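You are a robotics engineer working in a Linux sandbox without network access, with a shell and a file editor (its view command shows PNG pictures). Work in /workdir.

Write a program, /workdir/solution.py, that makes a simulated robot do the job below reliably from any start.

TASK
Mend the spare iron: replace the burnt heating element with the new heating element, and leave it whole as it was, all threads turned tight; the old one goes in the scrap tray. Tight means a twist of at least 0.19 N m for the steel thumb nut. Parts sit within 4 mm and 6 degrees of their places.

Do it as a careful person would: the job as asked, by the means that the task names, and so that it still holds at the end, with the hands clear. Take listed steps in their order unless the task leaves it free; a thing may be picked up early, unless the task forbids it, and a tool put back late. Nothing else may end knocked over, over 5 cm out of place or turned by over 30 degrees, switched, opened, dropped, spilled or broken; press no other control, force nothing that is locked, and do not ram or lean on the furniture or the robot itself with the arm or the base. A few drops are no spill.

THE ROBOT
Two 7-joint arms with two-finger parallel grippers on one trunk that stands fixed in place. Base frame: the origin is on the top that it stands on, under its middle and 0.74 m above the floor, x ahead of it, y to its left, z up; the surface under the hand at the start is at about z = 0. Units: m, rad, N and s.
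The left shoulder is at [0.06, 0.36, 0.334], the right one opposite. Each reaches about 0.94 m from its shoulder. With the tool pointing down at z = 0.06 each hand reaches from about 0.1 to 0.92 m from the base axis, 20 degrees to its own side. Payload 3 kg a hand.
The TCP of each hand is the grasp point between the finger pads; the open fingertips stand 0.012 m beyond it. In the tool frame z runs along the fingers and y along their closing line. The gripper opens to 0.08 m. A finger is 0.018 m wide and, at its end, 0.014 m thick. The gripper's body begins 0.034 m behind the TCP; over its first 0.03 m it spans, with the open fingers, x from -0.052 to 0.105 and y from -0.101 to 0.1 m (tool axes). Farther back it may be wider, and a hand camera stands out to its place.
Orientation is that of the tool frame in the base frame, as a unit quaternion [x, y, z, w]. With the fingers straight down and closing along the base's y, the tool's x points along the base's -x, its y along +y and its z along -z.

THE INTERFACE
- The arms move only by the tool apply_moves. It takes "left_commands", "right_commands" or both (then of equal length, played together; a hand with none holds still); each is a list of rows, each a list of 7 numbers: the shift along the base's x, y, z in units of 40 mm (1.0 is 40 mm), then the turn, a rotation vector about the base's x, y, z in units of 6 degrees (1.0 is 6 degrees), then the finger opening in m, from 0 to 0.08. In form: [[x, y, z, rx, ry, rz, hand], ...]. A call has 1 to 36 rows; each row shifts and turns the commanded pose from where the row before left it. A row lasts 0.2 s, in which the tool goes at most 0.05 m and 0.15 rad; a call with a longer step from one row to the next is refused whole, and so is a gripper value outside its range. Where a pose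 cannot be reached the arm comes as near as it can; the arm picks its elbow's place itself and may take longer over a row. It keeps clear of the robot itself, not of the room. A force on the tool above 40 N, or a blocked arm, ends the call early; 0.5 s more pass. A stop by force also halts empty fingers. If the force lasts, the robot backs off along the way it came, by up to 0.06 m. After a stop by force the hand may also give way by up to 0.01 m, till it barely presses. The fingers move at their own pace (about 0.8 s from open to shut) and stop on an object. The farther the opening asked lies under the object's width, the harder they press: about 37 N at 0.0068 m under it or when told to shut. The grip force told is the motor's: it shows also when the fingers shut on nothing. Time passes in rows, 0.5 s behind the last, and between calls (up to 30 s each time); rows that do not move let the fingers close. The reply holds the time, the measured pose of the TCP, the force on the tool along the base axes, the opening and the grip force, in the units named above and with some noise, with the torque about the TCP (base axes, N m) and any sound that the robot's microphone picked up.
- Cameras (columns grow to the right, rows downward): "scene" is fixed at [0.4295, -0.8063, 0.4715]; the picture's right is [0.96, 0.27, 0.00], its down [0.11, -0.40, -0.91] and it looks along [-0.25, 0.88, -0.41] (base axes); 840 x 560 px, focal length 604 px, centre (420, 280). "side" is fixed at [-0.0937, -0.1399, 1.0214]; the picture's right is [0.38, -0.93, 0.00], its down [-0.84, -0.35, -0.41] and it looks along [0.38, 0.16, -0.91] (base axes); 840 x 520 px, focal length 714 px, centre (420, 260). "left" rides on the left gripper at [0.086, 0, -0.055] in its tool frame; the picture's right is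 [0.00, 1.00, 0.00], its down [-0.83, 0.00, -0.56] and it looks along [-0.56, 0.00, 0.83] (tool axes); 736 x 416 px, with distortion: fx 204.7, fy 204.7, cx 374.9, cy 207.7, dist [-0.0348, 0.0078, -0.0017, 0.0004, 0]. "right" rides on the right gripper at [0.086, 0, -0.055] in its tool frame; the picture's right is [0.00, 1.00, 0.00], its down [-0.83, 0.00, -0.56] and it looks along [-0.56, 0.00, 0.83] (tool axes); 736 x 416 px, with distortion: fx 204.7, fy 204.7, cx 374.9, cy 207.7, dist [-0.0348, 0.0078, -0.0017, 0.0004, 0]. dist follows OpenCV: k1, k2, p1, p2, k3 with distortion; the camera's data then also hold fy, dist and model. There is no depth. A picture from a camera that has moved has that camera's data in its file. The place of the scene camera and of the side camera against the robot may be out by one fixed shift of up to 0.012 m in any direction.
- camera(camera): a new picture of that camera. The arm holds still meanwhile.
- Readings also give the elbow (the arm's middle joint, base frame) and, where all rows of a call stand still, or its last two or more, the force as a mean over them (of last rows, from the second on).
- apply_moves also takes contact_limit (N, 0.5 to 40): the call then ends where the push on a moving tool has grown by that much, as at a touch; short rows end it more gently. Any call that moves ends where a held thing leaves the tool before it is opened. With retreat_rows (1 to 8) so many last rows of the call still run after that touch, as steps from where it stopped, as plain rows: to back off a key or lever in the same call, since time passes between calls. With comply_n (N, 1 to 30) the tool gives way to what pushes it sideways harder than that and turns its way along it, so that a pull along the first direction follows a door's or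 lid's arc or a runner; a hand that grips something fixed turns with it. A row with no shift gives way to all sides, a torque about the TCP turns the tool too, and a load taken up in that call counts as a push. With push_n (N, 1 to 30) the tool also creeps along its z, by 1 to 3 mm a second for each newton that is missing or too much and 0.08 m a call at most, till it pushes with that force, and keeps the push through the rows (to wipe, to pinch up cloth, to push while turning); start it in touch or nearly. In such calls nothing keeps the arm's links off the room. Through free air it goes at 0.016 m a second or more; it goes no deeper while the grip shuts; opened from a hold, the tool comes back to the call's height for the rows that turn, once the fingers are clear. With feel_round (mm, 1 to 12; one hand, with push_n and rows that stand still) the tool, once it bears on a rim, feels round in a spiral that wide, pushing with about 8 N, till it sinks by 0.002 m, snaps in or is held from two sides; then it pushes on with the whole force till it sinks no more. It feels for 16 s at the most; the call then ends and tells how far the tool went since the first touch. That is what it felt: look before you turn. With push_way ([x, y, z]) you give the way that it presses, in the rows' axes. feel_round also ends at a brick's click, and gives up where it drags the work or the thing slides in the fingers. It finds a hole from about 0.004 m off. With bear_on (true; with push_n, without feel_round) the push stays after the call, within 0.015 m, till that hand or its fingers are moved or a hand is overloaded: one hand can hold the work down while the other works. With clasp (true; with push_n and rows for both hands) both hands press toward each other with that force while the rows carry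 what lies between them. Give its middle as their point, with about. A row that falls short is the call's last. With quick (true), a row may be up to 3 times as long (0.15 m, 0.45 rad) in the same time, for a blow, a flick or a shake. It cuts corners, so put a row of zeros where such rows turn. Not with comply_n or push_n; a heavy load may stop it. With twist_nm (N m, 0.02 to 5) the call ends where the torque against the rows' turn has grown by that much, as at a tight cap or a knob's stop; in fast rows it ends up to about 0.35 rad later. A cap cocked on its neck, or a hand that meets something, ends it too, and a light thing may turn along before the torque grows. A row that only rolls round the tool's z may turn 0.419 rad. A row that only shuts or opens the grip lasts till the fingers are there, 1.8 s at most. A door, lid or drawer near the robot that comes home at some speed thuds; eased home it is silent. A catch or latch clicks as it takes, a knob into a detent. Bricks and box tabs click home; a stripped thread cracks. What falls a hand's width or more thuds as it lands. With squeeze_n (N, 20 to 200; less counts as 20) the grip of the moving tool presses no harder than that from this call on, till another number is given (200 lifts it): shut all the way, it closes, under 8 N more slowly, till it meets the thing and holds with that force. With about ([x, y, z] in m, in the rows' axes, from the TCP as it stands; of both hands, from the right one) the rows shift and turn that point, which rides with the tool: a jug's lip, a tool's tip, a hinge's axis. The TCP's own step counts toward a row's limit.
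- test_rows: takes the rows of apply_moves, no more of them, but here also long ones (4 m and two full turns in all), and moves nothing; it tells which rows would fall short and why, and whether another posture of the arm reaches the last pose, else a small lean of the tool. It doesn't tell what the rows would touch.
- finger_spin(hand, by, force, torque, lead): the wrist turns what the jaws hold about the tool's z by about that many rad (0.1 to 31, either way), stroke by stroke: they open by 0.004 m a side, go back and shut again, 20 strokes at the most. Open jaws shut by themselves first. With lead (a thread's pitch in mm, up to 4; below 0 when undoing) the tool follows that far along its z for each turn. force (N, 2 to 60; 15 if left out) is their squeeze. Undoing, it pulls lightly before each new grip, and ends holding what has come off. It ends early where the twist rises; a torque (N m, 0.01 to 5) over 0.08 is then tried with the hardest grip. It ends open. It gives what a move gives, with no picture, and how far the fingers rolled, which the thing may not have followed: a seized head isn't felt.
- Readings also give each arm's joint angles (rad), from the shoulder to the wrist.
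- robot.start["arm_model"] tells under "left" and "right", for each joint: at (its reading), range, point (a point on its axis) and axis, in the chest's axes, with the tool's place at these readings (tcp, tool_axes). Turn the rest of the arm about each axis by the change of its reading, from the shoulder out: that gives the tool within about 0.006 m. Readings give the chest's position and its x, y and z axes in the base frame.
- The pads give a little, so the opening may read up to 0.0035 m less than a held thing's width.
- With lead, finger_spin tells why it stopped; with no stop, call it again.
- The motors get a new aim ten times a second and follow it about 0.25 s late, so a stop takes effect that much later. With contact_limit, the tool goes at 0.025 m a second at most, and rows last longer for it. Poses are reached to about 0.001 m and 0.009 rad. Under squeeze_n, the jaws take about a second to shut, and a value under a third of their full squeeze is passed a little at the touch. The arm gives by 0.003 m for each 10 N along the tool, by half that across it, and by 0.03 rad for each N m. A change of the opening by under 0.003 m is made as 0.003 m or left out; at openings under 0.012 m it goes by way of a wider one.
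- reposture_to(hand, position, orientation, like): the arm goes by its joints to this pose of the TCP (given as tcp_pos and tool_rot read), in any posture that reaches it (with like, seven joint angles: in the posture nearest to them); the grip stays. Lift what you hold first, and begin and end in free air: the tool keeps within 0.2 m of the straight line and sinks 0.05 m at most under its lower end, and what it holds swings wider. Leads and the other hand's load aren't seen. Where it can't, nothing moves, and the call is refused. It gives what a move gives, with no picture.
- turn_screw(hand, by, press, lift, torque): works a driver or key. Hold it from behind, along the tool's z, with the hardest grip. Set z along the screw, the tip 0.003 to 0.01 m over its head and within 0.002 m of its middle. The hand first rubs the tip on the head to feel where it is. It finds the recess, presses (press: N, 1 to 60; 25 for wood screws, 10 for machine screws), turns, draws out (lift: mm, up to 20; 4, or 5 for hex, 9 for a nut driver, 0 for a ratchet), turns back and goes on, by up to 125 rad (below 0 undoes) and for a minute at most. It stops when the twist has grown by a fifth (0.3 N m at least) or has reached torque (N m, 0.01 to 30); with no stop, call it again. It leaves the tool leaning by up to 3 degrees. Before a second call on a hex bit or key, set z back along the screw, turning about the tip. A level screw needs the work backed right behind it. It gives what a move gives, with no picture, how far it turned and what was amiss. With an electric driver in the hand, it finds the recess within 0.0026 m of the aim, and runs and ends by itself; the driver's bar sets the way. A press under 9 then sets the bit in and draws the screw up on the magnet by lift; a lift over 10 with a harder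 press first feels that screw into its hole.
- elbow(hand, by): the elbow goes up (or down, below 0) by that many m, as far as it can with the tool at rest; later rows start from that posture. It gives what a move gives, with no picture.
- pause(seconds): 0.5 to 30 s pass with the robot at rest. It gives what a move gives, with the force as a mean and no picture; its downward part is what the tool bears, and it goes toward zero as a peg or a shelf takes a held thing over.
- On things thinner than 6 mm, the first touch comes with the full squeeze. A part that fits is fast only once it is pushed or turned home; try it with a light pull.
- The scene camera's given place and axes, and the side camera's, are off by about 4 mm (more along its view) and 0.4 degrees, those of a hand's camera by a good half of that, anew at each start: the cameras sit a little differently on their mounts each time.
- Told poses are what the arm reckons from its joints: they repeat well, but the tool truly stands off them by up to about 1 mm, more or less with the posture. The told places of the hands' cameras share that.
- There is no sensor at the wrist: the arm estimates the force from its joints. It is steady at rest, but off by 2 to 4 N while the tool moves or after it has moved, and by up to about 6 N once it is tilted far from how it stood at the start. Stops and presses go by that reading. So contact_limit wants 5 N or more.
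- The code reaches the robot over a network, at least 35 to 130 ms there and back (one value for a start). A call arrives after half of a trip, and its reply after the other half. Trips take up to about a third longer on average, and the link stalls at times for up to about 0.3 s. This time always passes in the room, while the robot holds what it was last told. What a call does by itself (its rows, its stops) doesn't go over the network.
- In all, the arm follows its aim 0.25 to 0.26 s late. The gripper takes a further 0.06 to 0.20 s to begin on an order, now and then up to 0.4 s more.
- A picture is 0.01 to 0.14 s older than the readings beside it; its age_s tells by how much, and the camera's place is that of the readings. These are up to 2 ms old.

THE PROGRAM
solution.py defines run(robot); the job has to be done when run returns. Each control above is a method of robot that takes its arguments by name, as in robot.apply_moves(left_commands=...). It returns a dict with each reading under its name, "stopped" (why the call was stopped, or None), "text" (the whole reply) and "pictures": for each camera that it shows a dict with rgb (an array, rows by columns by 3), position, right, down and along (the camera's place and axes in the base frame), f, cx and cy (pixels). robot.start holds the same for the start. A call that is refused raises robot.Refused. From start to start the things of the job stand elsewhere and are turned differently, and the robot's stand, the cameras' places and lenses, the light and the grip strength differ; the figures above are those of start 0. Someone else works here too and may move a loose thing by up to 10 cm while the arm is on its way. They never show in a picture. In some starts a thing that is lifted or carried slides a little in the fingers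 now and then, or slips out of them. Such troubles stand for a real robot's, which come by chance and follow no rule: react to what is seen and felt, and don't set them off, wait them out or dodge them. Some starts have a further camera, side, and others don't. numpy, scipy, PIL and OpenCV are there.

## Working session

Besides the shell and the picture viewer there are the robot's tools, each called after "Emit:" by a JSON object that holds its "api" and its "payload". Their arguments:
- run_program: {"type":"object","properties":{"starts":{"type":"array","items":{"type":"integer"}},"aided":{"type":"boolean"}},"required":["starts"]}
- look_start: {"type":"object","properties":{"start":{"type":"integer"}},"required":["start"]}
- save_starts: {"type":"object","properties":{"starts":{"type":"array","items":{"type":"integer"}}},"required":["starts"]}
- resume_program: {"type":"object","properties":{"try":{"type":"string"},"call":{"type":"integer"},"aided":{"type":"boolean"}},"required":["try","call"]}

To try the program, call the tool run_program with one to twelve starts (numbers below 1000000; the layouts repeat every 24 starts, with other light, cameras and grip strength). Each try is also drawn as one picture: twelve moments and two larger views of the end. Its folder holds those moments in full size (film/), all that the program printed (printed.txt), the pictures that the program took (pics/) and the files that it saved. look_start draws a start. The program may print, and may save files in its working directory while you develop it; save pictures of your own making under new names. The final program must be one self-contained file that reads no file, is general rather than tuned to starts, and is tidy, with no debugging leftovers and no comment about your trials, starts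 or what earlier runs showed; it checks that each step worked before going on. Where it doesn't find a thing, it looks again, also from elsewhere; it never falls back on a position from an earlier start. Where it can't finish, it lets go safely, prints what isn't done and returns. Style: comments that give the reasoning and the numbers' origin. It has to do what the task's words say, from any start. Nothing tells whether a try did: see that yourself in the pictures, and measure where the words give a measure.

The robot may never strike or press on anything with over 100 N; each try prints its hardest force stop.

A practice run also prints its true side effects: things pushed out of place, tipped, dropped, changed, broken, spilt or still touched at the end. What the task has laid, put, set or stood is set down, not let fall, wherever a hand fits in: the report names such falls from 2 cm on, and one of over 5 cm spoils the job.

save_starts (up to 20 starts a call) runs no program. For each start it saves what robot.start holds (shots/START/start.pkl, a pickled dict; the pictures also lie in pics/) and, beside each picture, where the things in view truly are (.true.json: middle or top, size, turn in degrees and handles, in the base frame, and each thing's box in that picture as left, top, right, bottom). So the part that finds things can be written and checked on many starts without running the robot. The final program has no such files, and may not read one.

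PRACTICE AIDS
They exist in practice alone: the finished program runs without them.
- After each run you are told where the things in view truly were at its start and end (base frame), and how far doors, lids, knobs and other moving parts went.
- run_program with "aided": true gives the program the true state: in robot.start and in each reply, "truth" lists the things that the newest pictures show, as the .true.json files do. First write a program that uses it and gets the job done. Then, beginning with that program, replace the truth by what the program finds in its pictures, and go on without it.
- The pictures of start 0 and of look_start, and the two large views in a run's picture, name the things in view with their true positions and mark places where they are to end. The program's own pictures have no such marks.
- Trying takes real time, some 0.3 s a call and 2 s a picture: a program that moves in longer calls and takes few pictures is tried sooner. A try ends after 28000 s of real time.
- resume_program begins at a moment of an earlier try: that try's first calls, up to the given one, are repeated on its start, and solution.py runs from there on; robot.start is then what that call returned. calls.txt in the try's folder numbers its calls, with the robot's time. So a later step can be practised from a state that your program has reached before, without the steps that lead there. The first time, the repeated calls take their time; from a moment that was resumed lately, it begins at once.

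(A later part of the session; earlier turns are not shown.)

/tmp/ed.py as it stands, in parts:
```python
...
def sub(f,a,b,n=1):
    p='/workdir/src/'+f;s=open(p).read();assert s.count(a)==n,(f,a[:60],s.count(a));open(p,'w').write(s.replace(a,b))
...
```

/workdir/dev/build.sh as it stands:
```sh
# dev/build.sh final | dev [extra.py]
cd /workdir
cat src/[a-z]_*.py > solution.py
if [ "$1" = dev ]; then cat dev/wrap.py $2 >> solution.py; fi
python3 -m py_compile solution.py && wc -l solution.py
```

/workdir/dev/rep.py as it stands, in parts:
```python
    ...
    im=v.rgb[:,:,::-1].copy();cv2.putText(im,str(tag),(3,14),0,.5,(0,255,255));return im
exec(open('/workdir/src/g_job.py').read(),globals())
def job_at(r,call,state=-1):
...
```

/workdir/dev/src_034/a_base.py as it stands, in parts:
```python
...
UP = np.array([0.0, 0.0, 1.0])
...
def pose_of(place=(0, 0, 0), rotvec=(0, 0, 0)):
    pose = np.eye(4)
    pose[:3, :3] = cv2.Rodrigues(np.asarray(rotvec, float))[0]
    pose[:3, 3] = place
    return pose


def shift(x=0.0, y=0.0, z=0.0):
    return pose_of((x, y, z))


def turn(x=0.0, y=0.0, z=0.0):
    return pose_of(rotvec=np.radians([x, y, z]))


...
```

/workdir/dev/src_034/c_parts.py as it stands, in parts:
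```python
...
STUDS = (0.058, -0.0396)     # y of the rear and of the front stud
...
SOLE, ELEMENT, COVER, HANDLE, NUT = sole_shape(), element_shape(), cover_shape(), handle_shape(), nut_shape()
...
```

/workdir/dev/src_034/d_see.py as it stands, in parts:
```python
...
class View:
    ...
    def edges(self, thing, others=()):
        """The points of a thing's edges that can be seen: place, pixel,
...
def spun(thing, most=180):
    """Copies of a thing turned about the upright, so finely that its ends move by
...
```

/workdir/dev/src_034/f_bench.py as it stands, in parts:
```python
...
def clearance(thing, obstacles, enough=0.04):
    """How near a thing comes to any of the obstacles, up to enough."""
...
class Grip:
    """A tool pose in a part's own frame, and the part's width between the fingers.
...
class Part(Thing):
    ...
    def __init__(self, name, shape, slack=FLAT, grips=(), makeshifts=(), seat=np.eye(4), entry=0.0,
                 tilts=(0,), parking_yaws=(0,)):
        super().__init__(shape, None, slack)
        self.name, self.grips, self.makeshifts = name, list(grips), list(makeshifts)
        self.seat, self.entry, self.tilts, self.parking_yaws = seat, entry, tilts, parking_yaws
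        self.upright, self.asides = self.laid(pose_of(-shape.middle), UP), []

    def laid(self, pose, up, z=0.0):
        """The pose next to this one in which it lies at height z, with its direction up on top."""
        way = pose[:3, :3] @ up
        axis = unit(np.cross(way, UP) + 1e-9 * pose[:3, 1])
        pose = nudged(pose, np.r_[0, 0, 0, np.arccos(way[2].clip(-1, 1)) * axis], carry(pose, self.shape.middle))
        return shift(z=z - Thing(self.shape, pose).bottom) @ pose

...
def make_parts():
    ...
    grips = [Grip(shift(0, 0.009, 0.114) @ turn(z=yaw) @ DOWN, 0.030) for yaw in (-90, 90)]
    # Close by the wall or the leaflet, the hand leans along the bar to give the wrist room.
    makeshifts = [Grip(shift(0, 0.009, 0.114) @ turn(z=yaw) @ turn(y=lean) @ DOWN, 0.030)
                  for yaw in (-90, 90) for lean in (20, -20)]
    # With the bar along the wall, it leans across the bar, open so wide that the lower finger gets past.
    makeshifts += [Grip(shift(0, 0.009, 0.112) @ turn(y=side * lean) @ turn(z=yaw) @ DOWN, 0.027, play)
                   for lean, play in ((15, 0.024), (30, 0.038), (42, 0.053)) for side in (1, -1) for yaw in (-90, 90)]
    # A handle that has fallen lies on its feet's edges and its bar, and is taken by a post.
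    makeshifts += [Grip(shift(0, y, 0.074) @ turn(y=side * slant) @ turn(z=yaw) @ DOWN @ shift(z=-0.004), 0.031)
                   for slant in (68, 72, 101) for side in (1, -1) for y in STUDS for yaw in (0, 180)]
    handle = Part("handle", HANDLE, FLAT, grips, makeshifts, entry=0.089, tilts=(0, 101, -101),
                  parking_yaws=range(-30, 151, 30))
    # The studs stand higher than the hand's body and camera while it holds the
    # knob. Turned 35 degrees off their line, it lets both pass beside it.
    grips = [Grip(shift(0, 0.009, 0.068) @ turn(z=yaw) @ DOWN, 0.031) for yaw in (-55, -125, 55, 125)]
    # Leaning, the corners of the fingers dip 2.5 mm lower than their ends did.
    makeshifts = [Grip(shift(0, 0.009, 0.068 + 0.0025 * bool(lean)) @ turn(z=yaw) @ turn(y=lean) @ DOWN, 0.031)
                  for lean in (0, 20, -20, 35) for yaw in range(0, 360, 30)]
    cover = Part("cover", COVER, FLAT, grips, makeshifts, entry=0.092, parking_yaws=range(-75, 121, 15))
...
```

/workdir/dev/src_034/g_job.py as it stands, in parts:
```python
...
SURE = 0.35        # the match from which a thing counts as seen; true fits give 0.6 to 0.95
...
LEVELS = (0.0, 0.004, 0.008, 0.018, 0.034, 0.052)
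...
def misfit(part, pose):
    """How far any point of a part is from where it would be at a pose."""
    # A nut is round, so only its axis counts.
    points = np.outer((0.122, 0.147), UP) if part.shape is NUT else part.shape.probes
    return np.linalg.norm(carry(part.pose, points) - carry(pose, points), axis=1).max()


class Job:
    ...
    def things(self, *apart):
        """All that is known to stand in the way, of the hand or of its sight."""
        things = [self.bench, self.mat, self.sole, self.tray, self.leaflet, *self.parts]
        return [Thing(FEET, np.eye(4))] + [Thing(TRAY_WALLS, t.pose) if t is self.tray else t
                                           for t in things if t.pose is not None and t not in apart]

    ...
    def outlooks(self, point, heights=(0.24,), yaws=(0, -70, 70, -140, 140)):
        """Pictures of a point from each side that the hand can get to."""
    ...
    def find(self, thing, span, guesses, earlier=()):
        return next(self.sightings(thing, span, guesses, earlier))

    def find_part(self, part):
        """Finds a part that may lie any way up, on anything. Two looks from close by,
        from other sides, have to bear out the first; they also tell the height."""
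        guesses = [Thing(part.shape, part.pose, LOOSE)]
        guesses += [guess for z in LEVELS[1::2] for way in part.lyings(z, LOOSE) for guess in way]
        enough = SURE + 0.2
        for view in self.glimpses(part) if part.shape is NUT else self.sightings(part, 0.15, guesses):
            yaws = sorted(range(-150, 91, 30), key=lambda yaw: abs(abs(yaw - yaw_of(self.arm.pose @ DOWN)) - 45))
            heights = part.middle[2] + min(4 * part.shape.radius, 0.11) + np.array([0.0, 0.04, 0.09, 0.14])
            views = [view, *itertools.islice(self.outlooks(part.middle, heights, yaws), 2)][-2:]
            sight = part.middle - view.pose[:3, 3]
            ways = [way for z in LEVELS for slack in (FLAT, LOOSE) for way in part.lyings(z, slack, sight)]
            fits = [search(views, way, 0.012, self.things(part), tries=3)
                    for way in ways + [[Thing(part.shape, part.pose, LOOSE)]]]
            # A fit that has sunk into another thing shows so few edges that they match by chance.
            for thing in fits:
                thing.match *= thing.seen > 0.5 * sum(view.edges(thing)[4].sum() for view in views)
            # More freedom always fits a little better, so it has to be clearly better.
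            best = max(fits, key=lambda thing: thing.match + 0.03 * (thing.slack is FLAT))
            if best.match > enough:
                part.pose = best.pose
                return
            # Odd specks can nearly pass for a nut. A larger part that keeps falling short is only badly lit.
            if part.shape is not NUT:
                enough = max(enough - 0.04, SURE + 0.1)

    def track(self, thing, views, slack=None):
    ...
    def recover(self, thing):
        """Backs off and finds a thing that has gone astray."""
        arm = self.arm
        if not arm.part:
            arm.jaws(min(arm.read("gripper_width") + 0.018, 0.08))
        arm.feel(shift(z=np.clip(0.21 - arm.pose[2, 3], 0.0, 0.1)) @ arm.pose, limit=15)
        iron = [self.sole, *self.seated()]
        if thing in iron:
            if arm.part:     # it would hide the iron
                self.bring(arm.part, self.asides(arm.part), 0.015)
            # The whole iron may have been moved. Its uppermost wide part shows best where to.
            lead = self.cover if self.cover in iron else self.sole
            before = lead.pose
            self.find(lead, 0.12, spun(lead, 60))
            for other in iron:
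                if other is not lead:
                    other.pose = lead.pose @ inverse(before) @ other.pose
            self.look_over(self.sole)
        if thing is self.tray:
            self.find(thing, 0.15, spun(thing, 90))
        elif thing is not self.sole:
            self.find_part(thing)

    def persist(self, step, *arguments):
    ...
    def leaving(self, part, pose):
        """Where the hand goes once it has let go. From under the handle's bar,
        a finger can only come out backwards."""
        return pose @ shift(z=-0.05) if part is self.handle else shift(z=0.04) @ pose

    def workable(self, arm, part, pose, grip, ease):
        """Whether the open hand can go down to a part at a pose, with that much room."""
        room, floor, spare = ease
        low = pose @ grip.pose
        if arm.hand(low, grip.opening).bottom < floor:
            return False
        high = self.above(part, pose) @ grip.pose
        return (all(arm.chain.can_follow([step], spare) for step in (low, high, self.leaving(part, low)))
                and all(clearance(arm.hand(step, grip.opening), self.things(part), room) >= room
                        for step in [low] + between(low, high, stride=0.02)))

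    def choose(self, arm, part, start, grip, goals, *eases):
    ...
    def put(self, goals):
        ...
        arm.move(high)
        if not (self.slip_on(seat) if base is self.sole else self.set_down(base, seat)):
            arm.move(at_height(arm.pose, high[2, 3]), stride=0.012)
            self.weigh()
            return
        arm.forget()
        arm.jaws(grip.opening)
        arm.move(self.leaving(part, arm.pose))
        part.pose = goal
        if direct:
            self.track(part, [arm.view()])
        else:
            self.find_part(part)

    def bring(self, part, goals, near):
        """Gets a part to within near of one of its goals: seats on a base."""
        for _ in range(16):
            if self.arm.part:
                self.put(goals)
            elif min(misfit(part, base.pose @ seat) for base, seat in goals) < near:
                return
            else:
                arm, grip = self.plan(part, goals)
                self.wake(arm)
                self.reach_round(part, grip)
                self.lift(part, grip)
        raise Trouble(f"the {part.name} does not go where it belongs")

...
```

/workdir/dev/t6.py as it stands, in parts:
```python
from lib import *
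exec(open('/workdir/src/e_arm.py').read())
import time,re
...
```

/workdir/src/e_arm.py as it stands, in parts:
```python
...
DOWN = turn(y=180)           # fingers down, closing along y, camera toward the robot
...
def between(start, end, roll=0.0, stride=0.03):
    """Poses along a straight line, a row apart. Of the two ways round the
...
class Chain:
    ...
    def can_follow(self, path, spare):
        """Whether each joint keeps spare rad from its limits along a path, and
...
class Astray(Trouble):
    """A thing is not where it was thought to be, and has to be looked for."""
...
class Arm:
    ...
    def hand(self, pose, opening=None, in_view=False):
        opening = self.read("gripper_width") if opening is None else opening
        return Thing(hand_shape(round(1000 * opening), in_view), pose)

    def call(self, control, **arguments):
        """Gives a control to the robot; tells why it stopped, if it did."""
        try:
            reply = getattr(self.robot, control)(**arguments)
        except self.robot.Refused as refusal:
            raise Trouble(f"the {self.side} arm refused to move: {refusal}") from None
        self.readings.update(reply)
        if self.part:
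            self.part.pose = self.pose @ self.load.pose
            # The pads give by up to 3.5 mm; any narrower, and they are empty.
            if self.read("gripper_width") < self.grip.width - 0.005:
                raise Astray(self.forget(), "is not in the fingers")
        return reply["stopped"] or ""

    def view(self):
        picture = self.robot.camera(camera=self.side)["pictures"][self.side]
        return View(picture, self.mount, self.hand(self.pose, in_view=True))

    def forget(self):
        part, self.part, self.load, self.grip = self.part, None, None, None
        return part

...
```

```bash
cd /workdir/dev && cat > /tmp/e.py <<'E'
from ed import *
sub('f_bench.py','''    makeshifts += [Grip(shift(0, y, 0.074) @ turn(y=side * slant) @ turn(z=yaw) @ DOWN @ shift(z=-0.004), 0.031)
                   for slant in (68, 72, 101) for side in (1, -1) for y in STUDS for yaw in (0, 180)]
''','''    # Only a hand with its camera on the bar's side can lean far enough to stand it up.
    makeshifts += [Grip(shift(0, y, 0.074) @ turn(z=side) @ turn(y=slant) @ turn(z=yaw) @ DOWN @ shift(z=-0.004), 0.031)
                   for slant, yaw in ((68, 0), (72, 0), (101, 0), (101, 180)) for side in (0, 180) for y in STUDS]
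''')
sub('f_bench.py','''        self.upright, self.asides = self.laid(pose_of(-shape.middle), UP), []
''','''        self.upright, self.asides = self.laid(pose_of(-shape.middle), UP), []
        self.fallen = False     # whether it has left the fingers without being set down
''')
sub('e_arm.py','''                raise Astray(self.forget(), "is not in the fingers")
''','''                self.part.fallen = True
                raise Astray(self.forget(), "is not in the fingers")
''')
sub('g_job.py','''        part.pose = goal
        if direct:''','''        part.pose, part.fallen = goal, False
        if direct:''')
sub('g_job.py','''            elif min(misfit(part, base.pose @ seat) for base, seat in goals) < near:
                return
''','''            # What has fallen into the tray is to stay there, so it is taken up and laid in properly.
            elif any(misfit(part, base.pose @ seat) < near and not (part.fallen and base is self.tray)
                     for base, seat in goals):
                return
''')
sub('g_job.py','''        if thing is self.tray:
            self.find(thing, 0.15, spun(thing, 90))
        elif thing is not self.sole:
            self.find_part(thing)
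''','''        # The tray is so light that a falling nut or a finger shifts it.
        if thing is self.tray or (arm is self.left and not arm.part and thing not in iron):
            next(self.outlooks(self.tray.middle), None)
            self.find(self.tray, 0.15, spun(self.tray, 90))
        if thing in self.parts:
            self.find_part(thing)
''')
sub('g_job.py','''        return (all(arm.chain.can_follow([step], spare) for step in (low, high, self.leaving(part, low)))
                and all(clearance(arm.hand(step, grip.opening), self.things(part), room) >= room
                        for step in [low] + between(low, high, stride=0.02)))
''','''        # The fingers are tried shut as well, lest they take the tray's wall along with the part.
        hands = [arm.hand(step, grip.opening) for step in [low] + between(low, high, stride=0.02)]
        return (all(arm.chain.can_follow([step], spare) for step in (low, high, self.leaving(part, low)))
                and all(clearance(hand, self.things(part), room) >= room for hand in hands)
                and clearance(arm.hand(low, grip.width), self.things(part), 0.001) > min(room, 0))
''')
E
PYTHONPATH=. python3 /tmp/e.py; cat ../src/d_see.py; cat t79.py
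```

```text
# ---------------------------------------------------------------------------
# Seeing. A thing is found by laying its edges over the pictures: a coarse
# search over place and yaw, then a least-squares fit to the nearest edges.
# ---------------------------------------------------------------------------

# Slack of a thing that lies flat on something of known height.
FLAT = np.r_[0.05, 0.05, 0.0002, np.radians([0.1, 0.1, 20])]
# The stated error of a hand camera on its mount, with some room to spare.
MOUNT = np.r_[0.003, 0.003, 0.004, np.radians([0.5, 0.5, 0.5])]
# The colour whose fall marks each look, as weights of red, green, blue.
HUES = np.array([[0, 0, 0], [-1, -1, -1], [1, 1, 1], [3, -3, 0]]) / 3
# Contrast is taken as a share of the brightness, so that it is the same in
# shade; BLACK is added to that, or the grain of dark things would count.
BLACK = 25
FAINT = 0.02      # contrast per pixel that just stands clear of the grain


class View:
    """A hand camera's picture. mount is that camera's error on its mount,
    shared by all its views; hand is the gripper, which hides part of it."""

    def __init__(self, picture, mount, hand):
        self.told = np.eye(4)
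        self.told[:3] = np.column_stack([picture[k] for k in ("right", "down", "along", "position")])
        self.mount, self.hand = mount, hand
        self.focal = np.array([picture["f"], picture.get("fy", picture["f"])])
        self.centre = np.array([picture["cx"], picture["cy"]])
        self.lens = picture.get("dist", np.zeros(5))
        self.colour = cv2.GaussianBlur(picture["rgb"].astype(np.float32), (0, 0), 0.6)
        self.size = np.array(self.colour.shape[1::-1])
        self.fields = {}

    @property
    def pose(self):
        return self.told @ pose_of(self.mount[:3], self.mount[3:])

    def from_tool(self):
        """The same view in the tool frame, for what the hand holds."""
        view = copy.copy(self)
        view.told, view.hand = inverse(self.hand.pose) @ self.told, Thing(self.hand.shape, np.eye(4))
        return view

    def project(self, points):
        """Pixels of points; what is out of view comes out negative."""
        x, y, z = np.moveaxis(carry(inverse(self.pose), points), -1, 0)
        x, y = x / np.maximum(z, 0.005), y / np.maximum(z, 0.005)
        k1, k2, p1, p2, k3 = self.lens
        r2 = x * x + y * y
        grow = 1 + r2 * (k1 + r2 * (k2 + r2 * k3))
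        bent = np.stack([x * grow + 2 * p1 * x * y + p2 * (r2 + 2 * x * x),
                         y * grow + 2 * p2 * x * y + p1 * (r2 + 2 * y * y)], axis=-1)
        pixels = bent * self.focal + self.centre
        inside = (z > 0.005) & (r2 < 6) & np.all((pixels > 3) & (pixels < self.size - 4), axis=-1)
        return np.where(inside[..., None], pixels, -1e3)

    def looks(self, thing):
        """What each point of a thing's edges looks like from here."""
        shape = thing.shape
        sight = carry(inverse(thing.pose), self.pose[:3, 3]) - shape.points
        front1, front2 = dot(sight, shape.n1) > 0, dot(sight, shape.n2) > 0
        return np.where(front1 != front2, shape.outline, np.where(front1, shape.crease, UNSEEN))

    def edges(self, thing, others=()):
        """The points of a thing's edges that can be seen: place, pixel,
        outward way in the picture, look, and length in pixels."""
        shape, eye, look = thing.shape, self.pose[:3, 3], self.looks(thing)
        pick = np.flatnonzero(look != UNSEEN)
        pick = pick[self.project(carry(thing.pose, shape.points[pick]))[:, 0] > 0]
        for cover in (self.hand, thing, *others):
            pick = pick[~cover.hides(eye, carry(thing.pose, shape.points[pick]))]
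        points = carry(thing.pose, shape.points[pick])
        pixels = self.project(points)
        along, out = (self.project(points + 1e-5 * way[pick] @ thing.pose[:3, :3].T) - pixels
                      for way in (shape.along, unit(shape.out)))
        normal = unit(along[:, ::-1] * [1, -1])
        normal *= np.where(dot(normal, out) < 0, -1, 1)[:, None]
        length = np.linalg.norm(along, axis=1) * 1e5 * shape.length[pick]
        return points, pixels, normal, look[pick], np.minimum(length, 4)

    def nearest_edges(self, pixels, normal, look, reach):
        """How far out the best edge within reach lies, and its strength."""
        steps = np.arange(-2 * reach - 2, 2 * reach + 3) / 2
        profile = 0
        for aside in (-1, 0, 1):
            grid = (pixels + aside * normal[:, ::-1] * [1, -1])[:, None] + steps[:, None] * normal[:, None]
            profile += cv2.remap(self.colour, grid.astype(np.float32), None, cv2.INTER_CUBIC,
                                 borderMode=cv2.BORDER_REPLICATE) / 3
        fall = profile[:, :-2] - profile[:, 2:]
        strength = np.where((look == ANY)[:, None], np.sqrt(np.mean(fall ** 2, axis=2)),
                            dot(fall, HUES[look][:, None]))
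        before, here, after = strength[:, :-2], strength[:, 1:-1], strength[:, 2:]
        peak = np.where((here >= before) & (here > after), here, 0).clip(0)
        peak /= profile[:, 2:-2].mean(axis=2) + BLACK
        # Of two edges, the nearer wins unless it is much the weaker.
        best = np.argmax(np.sqrt(peak) * np.exp(-0.7 * (steps[2:-2] / reach) ** 2), axis=1)
        a, b, c, peak = (v[np.arange(len(best)), best] for v in (before, here, after, peak))
        between = np.clip(0.5 * (a - c) / np.minimum(a - 2 * b + c, -1e-9), -0.5, 0.5)
        return steps[2:-2][best] + between / 2, peak

    def field(self, blur):
        """Edge directions at twice their angle, so that light-to-dark and
        dark-to-light agree and clutter cancels; blurred for a coarse search."""
        if blur not in self.fields:
            level = np.log(self.colour + BLACK)
            gx, gy = (cv2.Sobel(level, cv2.CV_32F, *d, scale=1 / 8) for d in ((1, 0), (0, 1)))
            field = np.dstack([np.mean(gx * gx - gy * gy, axis=2), np.mean(2 * gx * gy, axis=2)])
            field /= np.mean(gx * gx + gy * gy, axis=2, keepdims=True) + FAINT ** 2
            self.fields[blur] = cv2.GaussianBlur(field, (0, 0), blur)
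        return self.fields[blur]

    def agreement(self, thing, offsets, blur):
        """How well a thing's edges lie along those of the picture, for each
        of many shifts. Seventy points tell enough, and keep it quick."""
        shape = thing.shape
        pick = np.flatnonzero(self.looks(thing) != UNSEEN)
        pick = pick[~thing.hides(self.pose[:3, 3], carry(thing.pose, shape.points[pick]))]
        if not len(pick):
            return np.zeros(len(offsets))
        run = np.cumsum(shape.length[pick])
        pick = pick[np.searchsorted(run, (np.arange(70) + 0.5) / 70 * run[-1])]
        points = carry(thing.pose, shape.points[pick]) + offsets[:, None]
        pixels = self.project(points)
        x, y = np.moveaxis(self.project(points + 1e-4 * shape.along[pick] @ thing.pose[:3, :3].T) - pixels, -1, 0)
        field = cv2.remap(self.field(blur), pixels.astype(np.float32), None, cv2.INTER_NEAREST)
        return np.mean((field[..., 0] * (y * y - x * x) - field[..., 1] * 2 * x * y) / (x * x + y * y + 1e-12), axis=1)

    def specks(self, middle, known):
        """Where small things lie within 0.3 m of a point and at its height, the plainest first.
        A nut is as grey as the bench, so the far bolder edges of known things are blanked out."""
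        cell = 0.0015
        ticks = np.arange(-200, 200) * cell
        grid = np.dstack([*np.meshgrid(middle[0] + ticks, middle[1] + ticks), np.full((400, 400), middle[2])])
        pixels = self.project(grid).astype(np.float32)
        colour = np.log(cv2.remap(self.colour, pixels, None, cv2.INTER_LINEAR) + BLACK)
        level, free = colour.mean(axis=2), pixels[::2, ::2, 0] > 0
        if not free.any():
            return np.empty((0, 3))
        # The spare part board is not looked for, but its wood is yellower than the rest.
        yellow = colour[::2, ::2, 1] - colour[::2, ::2, 2]
        free &= yellow < np.median(yellow[free]) + 0.18
        for thing in (self.hand, *known):
            free[free] = ~thing.hides(self.pose[:3, 3], grid[::2, ::2][free])
        gx, gy = (cv2.Sobel(level, cv2.CV_32F, *d, scale=1 / 8) for d in ((1, 0), (0, 1)))
        weight = cv2.erode(np.kron(free, np.ones((2, 2))), np.ones((9, 9))) / (gx * gx + gy * gy + FAINT ** 2)
        edges = np.dstack([gx * gx + gy * gy, gx * gx - gy * gy, 2 * gx * gy]) * weight[..., None]
        within, around = (cv2.GaussianBlur(edges, (0, 0), reach / cell) for reach in (0.009, 0.025))
        # Edges that run every way within a nut's radius, and few round about.
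        # Nuts give 0.28 to 0.45, the corners of other things mostly under 0.2.
        score = within[..., 0] - np.hypot(within[..., 1], within[..., 2]) - around[..., 0]
        peak = (score == cv2.dilate(score, np.ones((15, 15)))) & (score > 0.2)
        return grid[peak][np.argsort(-score[peak])]


def fit(views, things, others=(), reaches=(6, 4, 3, 2, 2), mount=False):
    """Moves things, within their slack, onto the edges in the views, and
    sets their match. With mount, the camera's error is found as well."""
    slack = np.concatenate([t.slack for t in things] + [MOUNT])
    pivots = [t.middle if t.pivot is None else t.pivot for t in things]
    moved = np.concatenate([np.zeros(6 * len(things)), views[0].mount])
    free = slice(None) if mount else slice(-6)
    for reach in reaches:
        rows, offsets, weights, owners, lengths = [], [], [], [], []
        for view in views:
            camera = view.pose
            for k, thing in enumerate(things):
                rest = [t for t in (*things, *others) if t is not thing]
                points, pixels, normal, look, length = view.edges(thing, rest)
                if not len(points):
                    continue
                offset, strength = view.nearest_edges(pixels, normal, look, reach)
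                # Pixels outward for each metre that a point moves.
                pull = np.column_stack([dot(view.project(points + 1e-5 * way) - pixels, normal)
                                        for way in np.eye(3)]) * 1e5
                pull[np.abs(pull).max(axis=1) > 1e5] = 0
                row = np.zeros((len(points), len(slack)))
                row[:, 6 * k:6 * k + 6] = np.hstack([pull, np.cross(points - pivots[k], pull)])
                row[:, -6:-3] = -pull @ camera[:3, :3]
                row[:, -3:] = -np.cross(points - camera[:3, 3], pull) @ camera[:3, :3]
                rows.append(row[:, free])
                offsets.append(offset)
                weights.append(strength ** 4 / (strength ** 4 + FAINT ** 4))
                lengths.append(length)
                owners.append(np.full(len(points), k))
        if not rows:
            for thing in things:
                thing.seen = thing.match = 0.0
            return
        rows, offsets, weights, owners, lengths = map(
            np.concatenate, (rows, offsets, weights, owners, lengths))
        miss = offsets
        for scale in (1.0, 0.5, 0.3, 0.25):
            # Edges that disagree with the rest lose their say. Eight pixels
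            # of edge count as one measure that is good to a pixel.
            say = weights * lengths / 8 / (1 + (miss / (scale * reach)) ** 2) ** 2
            step = np.linalg.solve((rows.T * say) @ rows + np.diag(slack[free] ** -2.0),
                                   rows.T @ (say * offsets) - (moved / slack ** 2)[free])
            miss = offsets - rows @ step
        moved[free] += step
        if mount:
            views[0].mount[:] = moved[-6:]
        for k, thing in enumerate(things):
            thing.pose = nudged(thing.pose, step[6 * k:6 * k + 6], pivots[k])
            own = lengths * (owners == k)
            thing.seen = own.sum()
            thing.match = np.sum(own * weights * np.exp(-(miss / 1.2) ** 2)) / (own.sum() + 10)


def climb(views, thing, hops):
    """A fit may settle on the wrong edges, a few pixels from the right ones.
    So the two best fits are begun anew from ever shorter hops aside."""

    def fitted(pose):
        guess = Thing(thing.shape, pose, thing.slack, thing.pivot)
        fit(views, [guess])
        return guess

    fits = [fitted(thing.pose)]
    for scale in (1, 1, 0.5, 0.25):
        fits += [fitted(pose_of(*np.split(scale * hop, 2)) @ best.pose) for best in fits[:2] for hop in hops]
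        fits.sort(key=lambda guess: -guess.match)
    return fits[0]


def spun(thing, most=180):
    """Copies of a thing turned about the upright, so finely that its ends move by
    9 mm or 15 degrees at most from one to the next; the thing as it is comes first."""
    step = min(0.009 / thing.shape.radius, 0.26)
    count = int(np.radians(most) / step)
    return [Thing(thing.shape, nudged(thing.pose, np.r_[0, 0, 0, k * step * UP], thing.middle), thing.slack)
            for k in sorted(range(-count, count + 1), key=abs)]


def search(views, guesses, span, others=(), plane=np.eye(3)[:2], tries=5):
    """The best fit among the guesses (things), each tried at all places
    within span in a plane. The first guess is also fitted as it stands."""
    first = guesses[0]
    step = np.clip(min(span / 8, first.shape.radius / 6), 0.001, 0.007)
    steps = np.arange(-int(span / step), int(span / step) + 1) * step
    grid = np.stack(np.meshgrid(steps, steps), axis=-1).reshape(-1, 2)
    offsets = grid[np.linalg.norm(grid, axis=1) <= span] @ plane
    scores = 0
    for view in views:
        blur = np.clip(0.6 * step * view.focal[0] / np.linalg.norm(first.middle - view.pose[:3, 3]), 1, 5)
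        scores = scores + np.array([view.agreement(guess, offsets, round(2 * blur) / 2) for guess in guesses])
    best = np.unravel_index(np.argsort(-scores, axis=None)[:400], scores.shape)
    # Where a twin is known to lie, a fit would only find that.
    found, places = [], [carry(twin.pose, twin.shape.probes) for twin in others if twin.shape is first.shape]
    for guess, offset in [(first, np.zeros(3))] + [(guesses[g], offsets[o]) for g, o in zip(*best)]:
        thing = Thing(guess.shape, pose_of(offset) @ guess.pose, guess.slack, guess.pivot)
        place = carry(thing.pose, thing.shape.probes)
        if all(np.linalg.norm(place - other, axis=1).max() > 0.12 * thing.shape.radius + 0.002 for other in places):
            fit(views, [thing], others)
            found.append(thing)
            places.append(place)
            if len(found) > tries:
                break
    # A fit that is half out of view matches more easily, so it counts for less.
    return max(found, key=lambda thing: thing.match * thing.seen ** 0.3)
import re,glob,numpy as np
T=[];F=[];RJ=[]
for f in glob.glob('/workdir/runs/0[23][094]_*/say.txt'):
    last=None
    for l in open(f):
        m=re.search(r'ERR \[(.*?)\]',l);e=np.array(eval('['+m[1]+']')) if m else None
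        c=re.search(r'0:([\d.]+) 52:([\d.]+) 90:([\d.]+) 180:([\d.]+)',l)
        if 'speck' in l:last=e
        if not c:continue
        v=max(map(float,c.groups()))
        if 'found part' in l and 'nut' in l:
            t=int(float(re.search(r' tilt ([\d.]+)',l)[1]));z=eval(re.search(r'at (\[.*?\])',l)[1])[2]
            (T if e is not None and np.linalg.norm(e[:2])<12 else F).append((v,t,int(z)) if e is None or np.linalg.norm(e[:2])>=12 else (v,t,np.abs(e).max().round()))
        elif 'rejected' in l and last is not None and np.linalg.norm(last)<20:RJ.append((v,last.round().tolist()))
print(len(T),'true low',[(a,b,int(c)) for a,b,c in sorted(T)[:22]],np.percentile([t[0] for t in T],[10,25,50]));print('bad err',[(a,b,int(c)) for a,b,c in T if c>3]);print(len(F),'false',sorted(F));print('rejected near truth',RJ)
```

```bash
cd /workdir/dev && python3 t79.py; sed -n 253,274p ../src/g_job.py; grep -n "track(" ../src/g_job.py | cut -c1-110
```

```text
187 true low [(0.55, 90, 1), (0.57, 90, 1), (0.59, 1, 1), (0.59, 90, 1), (0.59, 90, 3), (0.59, 92, 5), (0.6, 52, 3), (0.6, 90, 1), (0.61, 1, 1), (0.61, 1, 1), (0.61, 49, 5), (0.61, 51, 1), (0.61, 54, 0), (0.61, 90, 1), (0.62, 52, 4), (0.63, 0, 1), (0.63, 0, 4), (0.63, 47, 1), (0.63, 49, 2), (0.63, 52, 4), (0.63, 85, 2), (0.63, 90, 1)] [0.63 0.67 0.72]
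bad err [(0.63, 0, 4), (0.74, 0, 8), (0.72, 0, 8), (0.7, 0, 8), (0.7, 90, 12), (0.7, 90, 12), (0.69, 0, 8), (0.75, 0, 8), (0.74, 0, 8), (0.73, 0, 8), (0.72, 0, 18), (0.75, 0, 8), (0.59, 92, 5), (0.61, 49, 5), (0.62, 52, 4), (0.63, 52, 4), (0.78, 0, 4), (0.74, 0, 8), (0.79, 0, 4)]
24 false [(0.56, 52, 16), (0.56, 52, 16), (0.56, 90, 16), (0.56, 90, 20), (0.57, 52, 64), (0.57, 90, 30), (0.57, 95, 31), (0.58, 90, 30), (0.58, 93, 34), (0.59, 52, 12), (0.59, 56, 21), (0.59, 87, 15), (0.59, 90, 30), (0.6, 52, 30), (0.6, 52, 46), (0.6, 92, 28), (0.62, 52, 46), (0.62, 90, 20), (0.64, 54, 20), (0.64, 88, 29), (0.64, 92, 30), (0.67, 0, 26), (0.76, 180, 8), (0.78, 180, 8)]
rejected near truth [(0.48, [-5.0, 4.0, -5.0]), (0.54, [-0.0, -2.0, 1.0]), (0.48, [-8.0, -7.0, -5.0]), (0.55, [3.0, 5.0, -5.0]), (0.5, [-0.0, -4.0, -2.0]), (0.57, [-0.0, 1.0, -2.0]), (0.57, [-1.0, 1.0, -5.0]), (0.54, [-1.0, 2.0, -5.0]), (0.52, [-0.0, -5.0, -5.0]), (0.54, [1.0, 0.0, 1.0]), (0.0, [-5.0, 17.0, 0.0])]
        view = self.find(self.mat, 0.18, spun(self.mat, 90))
        # The mat looks the same both ways round; the cover's outline does not.
        ways = [Thing(COVER, self.mat.pose @ turn(z=yaw), FLAT) for yaw in (0, 180)]
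        for way in ways:
            fit([view], [way], [Thing(HANDLE, way.pose)])
        self.mat.pose = self.mat.pose @ turn(z=0 if ways[0].match > ways[1].match else 180)
        for thing in (self.sole, *self.nuts, self.handle, self.cover, self.burnt):
            thing.pose = self.mat.pose @ thing.seat
        self.bench.pose = pose_of(self.mat.pose[:3, 3])
        self.calibrate()
        self.burnt.pose = self.sole.pose
        self.travel(self.bench.pose @ shift(z=0.26) @ DOWN)
        # The leaflet stands behind the mat, the tray to its left, the spare to its right.
        self.leaflet.pose = self.bench.pose @ shift(x=0.28)
        self.find(self.leaflet, 0.18, spun(self.leaflet, 15), [view])
        self.tray.pose = self.bench.pose @ shift(0.05, 0.3)
        self.find(self.tray, 0.15, spun(self.tray, 90))
        self.travel(*(shift(0.34, self.bench.pose[1, 3] - y, 0.22) @ turn(z=-30) @ DOWN for y in (0.17, 0.14, 0.1)))
        self.new.pose = self.bench.pose @ shift(0.05, -0.26, LEVELS[2]) @ self.new.upright
        self.find_part(self.new)

    def recover(self, thing):
210:    def track(self, thing, views, slack=None):
413:        self.track(part, views)
418:        self.track(part, views + [arm.view()])
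509:            self.track(self.cover, [view], SETTLED)
511:            self.track(base, [view], SETTLED)
526:            self.track(part, [arm.view()])
611:        self.track(nut, [arm.view()])
631:            self.track(thing, views)
673:            self.track(self.tray, [view])
674:            self.track(self.burnt, [view])
```

```bash
cd /workdir/dev && cat > /tmp/e.py <<'E'
from ed import *
sub('g_job.py','''            # A fit that has sunk into another thing shows so few edges that they match by chance.
            for thing in fits:
                thing.match *= thing.seen > 0.5 * sum(view.edges(thing)[4].sum() for view in views)
''','''            for thing in fits:
                # A fit that has sunk into another thing shows so few edges that they match by chance.
                thing.match *= thing.seen > 0.5 * sum(view.edges(thing)[4].sum() for view in views)
                # Only the iron's parts can bear a nut higher than the mat does.
                if part.shape is NUT and thing.bottom > LEVELS[2] + 0.005:
                    thing.match *= clearance(thing, [self.sole, self.cover, self.handle]) < 0.004
''')
sub('g_job.py','''            if part.shape is not NUT:
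                enough = max(enough - 0.04, SURE + 0.1)
''','''            enough = SURE + 0.25 if part.shape is NUT else max(enough - 0.04, SURE + 0.1)
''')
E
PYTHONPATH=. python3 /tmp/e.py; grep -n "enough\|def find_part\|def recover\|fallen" wrap.py | head; cat dry.py | head -70
```

```text
import sys,glob,time,traceback
sys.path.insert(0,'/workdir/dev')
from geo import start,things
exec(''.join(open(f).read() for f in sorted(glob.glob('/workdir/src/[a-z]_*.py'))),globals())
T=lambda t:pose_of((*t['centre'][:2],0))@turn(z=t['yaw']+90)
def jac(c,q):
    tool,p,a=c.place(q);return tool,np.hstack([np.cross(a,tool[:3,3]-p),a]).T
def reach(c,angles,pose):
    low=np.array([-2.86,-1.73,-2.86,.1,-2.86,-.58,c.low[6]]);high=np.array([2.86,1.73,2.86,3.04,2.86,3.12,c.high[6]])
    for _ in range(15):
        tool,J=jac(c,angles);gap=pose_gap(tool,pose)
        if np.abs(gap).max()<0.0005: return angles
        for _ in range(2):
            step=J.T@np.linalg.solve(J@J.T+1e-4*np.eye(6),gap)
            stuck=(angles+step<low)|(angles+step>high)
            if not stuck.any():break
            J[:,stuck]=0
        angles=angles+step.clip(-.3,.3)
VERB=False
def WHY(s,h,c,q,P):
    r=getattr(s.job,h).chain.room(q);s.worst=np.minimum(getattr(s,'worst',r),r);a,b,_=c.swing(c.place(q)[1])
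    if VERB and (r[8]+MAST_ROOM<0.088 or r[7]+HEADROOM<0.078 or a<3 or r[9]<-.003 or r[10]<-.003) and getattr(s,'lastn',0)!=s.n:
        s.lastn=s.n
        print('   ',s.n,h,P[:3,3].round(3),'yaw',round(yaw_of(P@DOWN)),'tilt',round(180-tilt_of(P)),'sh %.0f tall %.0f mast %.0f head %.0f swing %.0f/%.0f'%(r[9]*1000,r[10]*1000,1000*(r[8]+MAST_ROOM),1000*(r[7]+HEADROOM),a,b),'>'.join(f.name for f in traceback.extract_stack()[3:-2]),s.job.out[-1:])
class Fake:
    class Refused(Exception):pass
    def __init__(s,i):
        s.start=start(i);s.st={k:v for k,v in s.start.items() if k not in('pictures','arm_model')}
        s.ch={h:Chain(s.start['arm_model'][h],np.array(s.start['chest position']),[]) for h in('left','right')}
        s.q={h:np.array(s.st[h+'_joint angles']) for h in s.ch}; s.spins=[];s.mast=1;s.rows=0;s.n=0;s.head=1;s.el=0;s.rp=0;s.drift=0;s.low=99
        for h in s.ch: s.upd(h)
    def upd(s,h):
        P=s.ch[h].place(s.q[h])[0];s.st[h+'_tcp_pos']=P[:3,3].tolist();s.st[h+'_tool_rot']=Rotation.from_matrix(P[:3,:3]).as_quat().tolist();s.st[h+'_joint angles']=s.q[h].tolist()
        s.st['stopped']=None;return dict(s.st)
    def apply_moves(s,**k):
        h='left' if 'left_commands' in k else 'right';rows=k[h+'_commands'];assert 0<len(rows)<=36,len(rows)
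        c=s.ch[h];P=c.place(s.q[h])[0];s.n+=1
        for r in rows:
            r=np.array(r);d=np.r_[r[:3]*.04,np.radians(r[3:6]*6)];assert np.linalg.norm(d[:3])<=.05 and np.linalg.norm(d[3:])<=.15,d
            P=nudged(P,d,P[:3,3]);q=reach(c,s.q[h],P);s.rows+=1
            if q is None: print('    short',h,P[:3,3].round(3),round(yaw_of(P)),s.q[h].round(2));break
            s.q[h]=q
            if s.n>2:
                WHY(s,h,c,q,P);s.mast=min(s.mast,c.room(q)[8]+MAST_ROOM);s.head=min(s.head,c.room(q)[7]+HEADROOM);a,b,_=c.swing(c.place(q)[1]);s.drift=max(s.drift,abs(a-b));s.low=min(s.low,a)
        s.st[h+'_gripper_width']=max(rows[-1][6],max([a.grip.width for a in(s.job.left,s.job.right) if a.part and a.side==h]+[0]))
        return s.upd(h)
    def elbow(s,hand,by):
        s.el+=1;c=s.ch[hand];P,p,_=c.place(s.q[hand]);w=c.swing(p)[1]
        qs=[q for q in (c.posture(P,s.q[hand],extra=e) for e in np.arange(-18,19,1.5) if w+e>0) if q is not None]
        s.q[hand]=min(qs,key=lambda q:abs(c.place(q)[1][3,2]-p[3,2]-by));return s.upd(hand)
    def reposture_to(s,hand,position,orientation,like):
        s.rp+=1;s.q[hand]=np.array(like);return s.upd(hand)
    def finger_spin(s,hand,by,**k):
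        c=s.ch[hand];P=c.place(s.q[hand])[0]
        for k in np.linspace(0,1,12): s.q[hand]=reach(c,s.q[hand],P@pose_of(rotvec=k*by*UP))
        s.spins.append(round(abs(by),1))
        r=s.upd(hand);r['stopped']=None if len(s.spins)%5<3 else 'it has come off' if by<0 else 'torque asked for'
        if by>0: s.job.nuts[int(P[1,3]<s.job.sole.pose[1,3])].pose[2,3]=0
        return r#;return r
    def camera(s,camera): return {'pictures':{camera:s.start['pictures'][camera]}}
def make(i,moved={}):
    th=things(i);R=Fake(i);j=R.job=Job(R)
    tr={'mat':pose_of(np.array([*th['iron cover']['centre'][:2],0])-[0,.003,0]),'scrap tray':T(th['scrap tray']),'leaflet':T(th['spare iron leaflet']),
        'new element':T(th['heating element'])@shift(z=0.008)@j.new.upright}
    for k,v in moved.items(): tr[k]=v(tr[k])
    def find(thing,*a,**k): thing.pose=tr[thing.name];return j.arm.view()
    def find_part(part):
        if part.name in tr: part.pose=tr.pop(part.name);return
        t=tilt_of(part.pose);up=part.pose[2,:3]
        if part.shape is NUT: part.pose=part.pose@turn(z=np.degrees(np.arctan2(up[1],up[0])));up=part.pose[2,:3]
```

```bash
cd /workdir/dev && export OMP_NUM_THREADS=1; (python3 dry.py 0 1 2 3 4 5 6 7 8 9 10 11 > /tmp/d1.txt 2>&1 &  python3 dry.py 12 13 14 15 16 17 18 19 20 21 22 23 > /tmp/d2.txt 2>&1; wait); cat /tmp/d1.txt /tmp/d2.txt | cut -c1-200
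```

```text
0 r:l0 f:l0 h:l0 c:l0 b:l0 n:r5(23s) [0>0] n:l0 c:l0 h:l0 f:l0 f:l0 r:l0 r:l0 f:l0 ok cpu 80 el 44 rp 10 low 10 joint 0.00 room [7, 3, 46, 52] spin 2.0
1 r:l0 f:l0 h:l0 c:l0 b:l0 n:l0 c:l0 h:l0 f:l0 f:l0 r:l0 r:l0 f:l0 ok cpu 38 el 35 rp 4 low 10 joint 0.03 room [1, 0, 23, 21] spin 2.0
2 r:l0 f:l0 h:l0 c:l0 b:l0 n:r19(6s) [0>0] n:l0 c:l0 h:l0 f:l0 f:l0 r:l0 r:l0 f:l0 ok cpu 51 el 30 rp 10 low 10 joint 0.04 room [0, 1, 49, 31] spin 1.8
3 r:l0 f:l0 h:l0 c:l0 b:l0 n:r0 c:l0 h:l0 f:l0 f:l0 r:l0 r:l0 f:l0 ok cpu 40 el 45 rp 10 low 10 joint 0.07 room [1, 0, 24, 46] spin 2.0
4 r:l0 f:l0 h:l0 c:l0 b:l0 n:r0 c:l0 h:l0 f:l0 f:l0 r:l0 r:l0 f:l0 ok cpu 37 el 44 rp 10 low 10 joint 0.05 room [1, 2, 46, 24] spin 2.0
5 r:l0 f:l0 h:l0 c:l0 b:l0 n:r0 c:l0 h:l0 f:l0 f:l0 r:l0 r:l0 f:l0 ok cpu 40 el 40 rp 10 low 10 joint 0.08 room [0, -1, 31, 27] spin 2.0
6 r:l0 f:l0 h:l0 c:l0 b:l0 n:r0 c:l0 h:l0 f:l0 f:l0 r:l0 r:l0 f:l0 ok cpu 41 el 42 rp 10 low 10 joint 0.08 room [1, 3, 43, 53] spin 2.0
7 r:l0 f:l0 h:l0 c:l0 b:l0 n:r10(4s) [0>0] n:r0 c:l0 h:l0 f:l0 f:l0 r:l0 r:l0 f:l0 ok cpu 42 el 47 rp 10 low 10 joint 0.03 room [2, 0, 1, 29] spin 2.0
8 r:l0 f:l0 h:l0 c:l0 b:l0 n:r0 c:l0 h:l0 f:l0 f:l0 r:l0 r:l0 f:l0 ok cpu 36 el 56 rp 10 low 10 joint 0.02 room [2, 0, 23, 59] spin 1.8
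9 r:l0 f:l0 h:l0 c:l0 b:l0 n:r16(10s) [0>0] n:r0 c:l0 h:l0 f:l0 f:l0 r:l0 r:l0 f:l0 ok cpu 48 el 55 rp 10 low 10 joint 0.03 room [5, 1, 23, 38] spin 2.0
10 r:l0 f:l0 h:l0 c:l0 b:l0 n:l0 c:l0 h:l0 f:l0 f:l0 r:l0 r:l0 f:l0 ok cpu 35 el 46 rp 4 low 10 joint 0.06 room [1, 1, 23, 39] spin 2.0
11 r:l0 f:l0 h:l0 c:l0 b:l0 n:r0 c:l0 h:l0 f:l0 f:l0 r:l0 r:l0 f:l0 ok cpu 35 el 48 rp 10 low 10 joint 0.04 room [4, -1, 23, 41] spin 2.0
12 r:l0 f:l0 h:l0 c:l0 b:l0 n:l0 c:l0 h:l0 f:l0 f:l0 r:l0 r:l0 f:l0 ok cpu 40 el 38 rp 4 low 10 joint 0.02 room [4, -3, 10, 42] spin 1.7
13 r:l0 f:l0 h:l0 c:l0 b:l0 n:l0 c:l0 h:l0 f:l0 f:l0 r:l0 r:l0 f:l0 ok cpu 38 el 42 rp 4 low 10 joint 0.09 room [1, 1, 29, 44] spin 2.0
14 r:l0 f:l0 h:l0 c:l0 b:l0 n:l0 c:l0 h:l0 f:l0 f:l0 r:l0 r:l0 f:l0 ok cpu 41 el 38 rp 4 low 10 joint 0.08 room [1, 2, 9, 39] spin 2.0
15 r:l0 f:l0 h:l0 c:l0 b:l0 n:r0 c:l0 h:l0 f:l0 f:l0 r:l0 r:l0 f:l0 ok cpu 55 el 40 rp 10 low 10 joint 0.03 room [1, 2, 49, 58] spin 1.8
16 r:l0 f:l0 h:l0 c:l0 b:l0 n:r0 c:l0 h:l0 f:l0 f:l0 r:l0 r:l0 f:l0 ok cpu 44 el 42 rp 10 low 10 joint 0.08 room [3, -1, 43, 64] spin 2.0
17 r:l0 f:l0 h:l0 c:l0 b:l0 n:r16(5s) [0>0] n:l0 c:l0 h:l0 f:l0 f:l0 r:l0 r:l0 f:l0 ok cpu 48 el 44 rp 10 low 10 joint 0.06 room [0, 2, 49, 32] spin 1.8
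18 r:l0 f:l0 h:l0 c:l0 b:l0 n:r0 c:l0 h:l0 f:l0 f:l0 r:l0 r:l0 f:l0 ok cpu 39 el 38 rp 10 low 10 joint 0.06 room [0, 7, 75, 13] spin 2.0
19 r:l1 f:l0 h:l0 c:l0 b:l0 n:r0 c:l0 h:l0 f:l0 f:l0 r:l1 r:l0 f:l0 ok cpu 32 el 35 rp 10 low 10 joint 0.05 room [9, 3, 46, 70] spin 2.0
20 r:l0 f:l0 h:l0 c:l0 b:l0 n:r1(5s) [0>0] n:r0 c:l0 h:l0 f:l0 f:l0 r:l0 r:l0 f:l0 ok cpu 47 el 52 rp 10 low 11 joint 0.02 room [3, 2, 30, 43] spin 2.0
21 r:l0 f:l0 h:l0 c:l0 b:l0 n:r2(6s) c:l0 h:l0 f:l0 f:l0 r:l0 r:l0 f:l0 ok cpu 52 el 51 rp 10 low 10 joint 0.03 room [1, 2, 46, 51] spin 2.0
22 r:l0 f:l0 h:l0 c:l0 b:l0 n:r1(12s) [0>0] n:r0 c:l0 h:l0 f:l0 f:l0 r:l0 r:l0 f:l0 ok cpu 57 el 42 rp 10 low 10 joint -0.01 room [0, 1, 30, 71] spin 1.9
23 r:l0 f:l0 h:l0 c:l0 b:l0 n:r0 c:l0 h:l0 f:l0 f:l0 r:l0 r:l0 f:l0 ok cpu 37 el 33 rp 10 low 10 joint 0.07 room [5, 3, 30, 48] spin 2.0
```

```bash
cd /workdir && sh dev/build.sh final && awk 'length>120' solution.py | wc -l && python3 -m pyflakes solution.py 2>&1 | head; cp solution.py dev/final_035.py; rm -rf dev/src_035; cp -r src dev/src_035
```

```text
1803 solution.py
0
python3.13: No module named pyflakes
```

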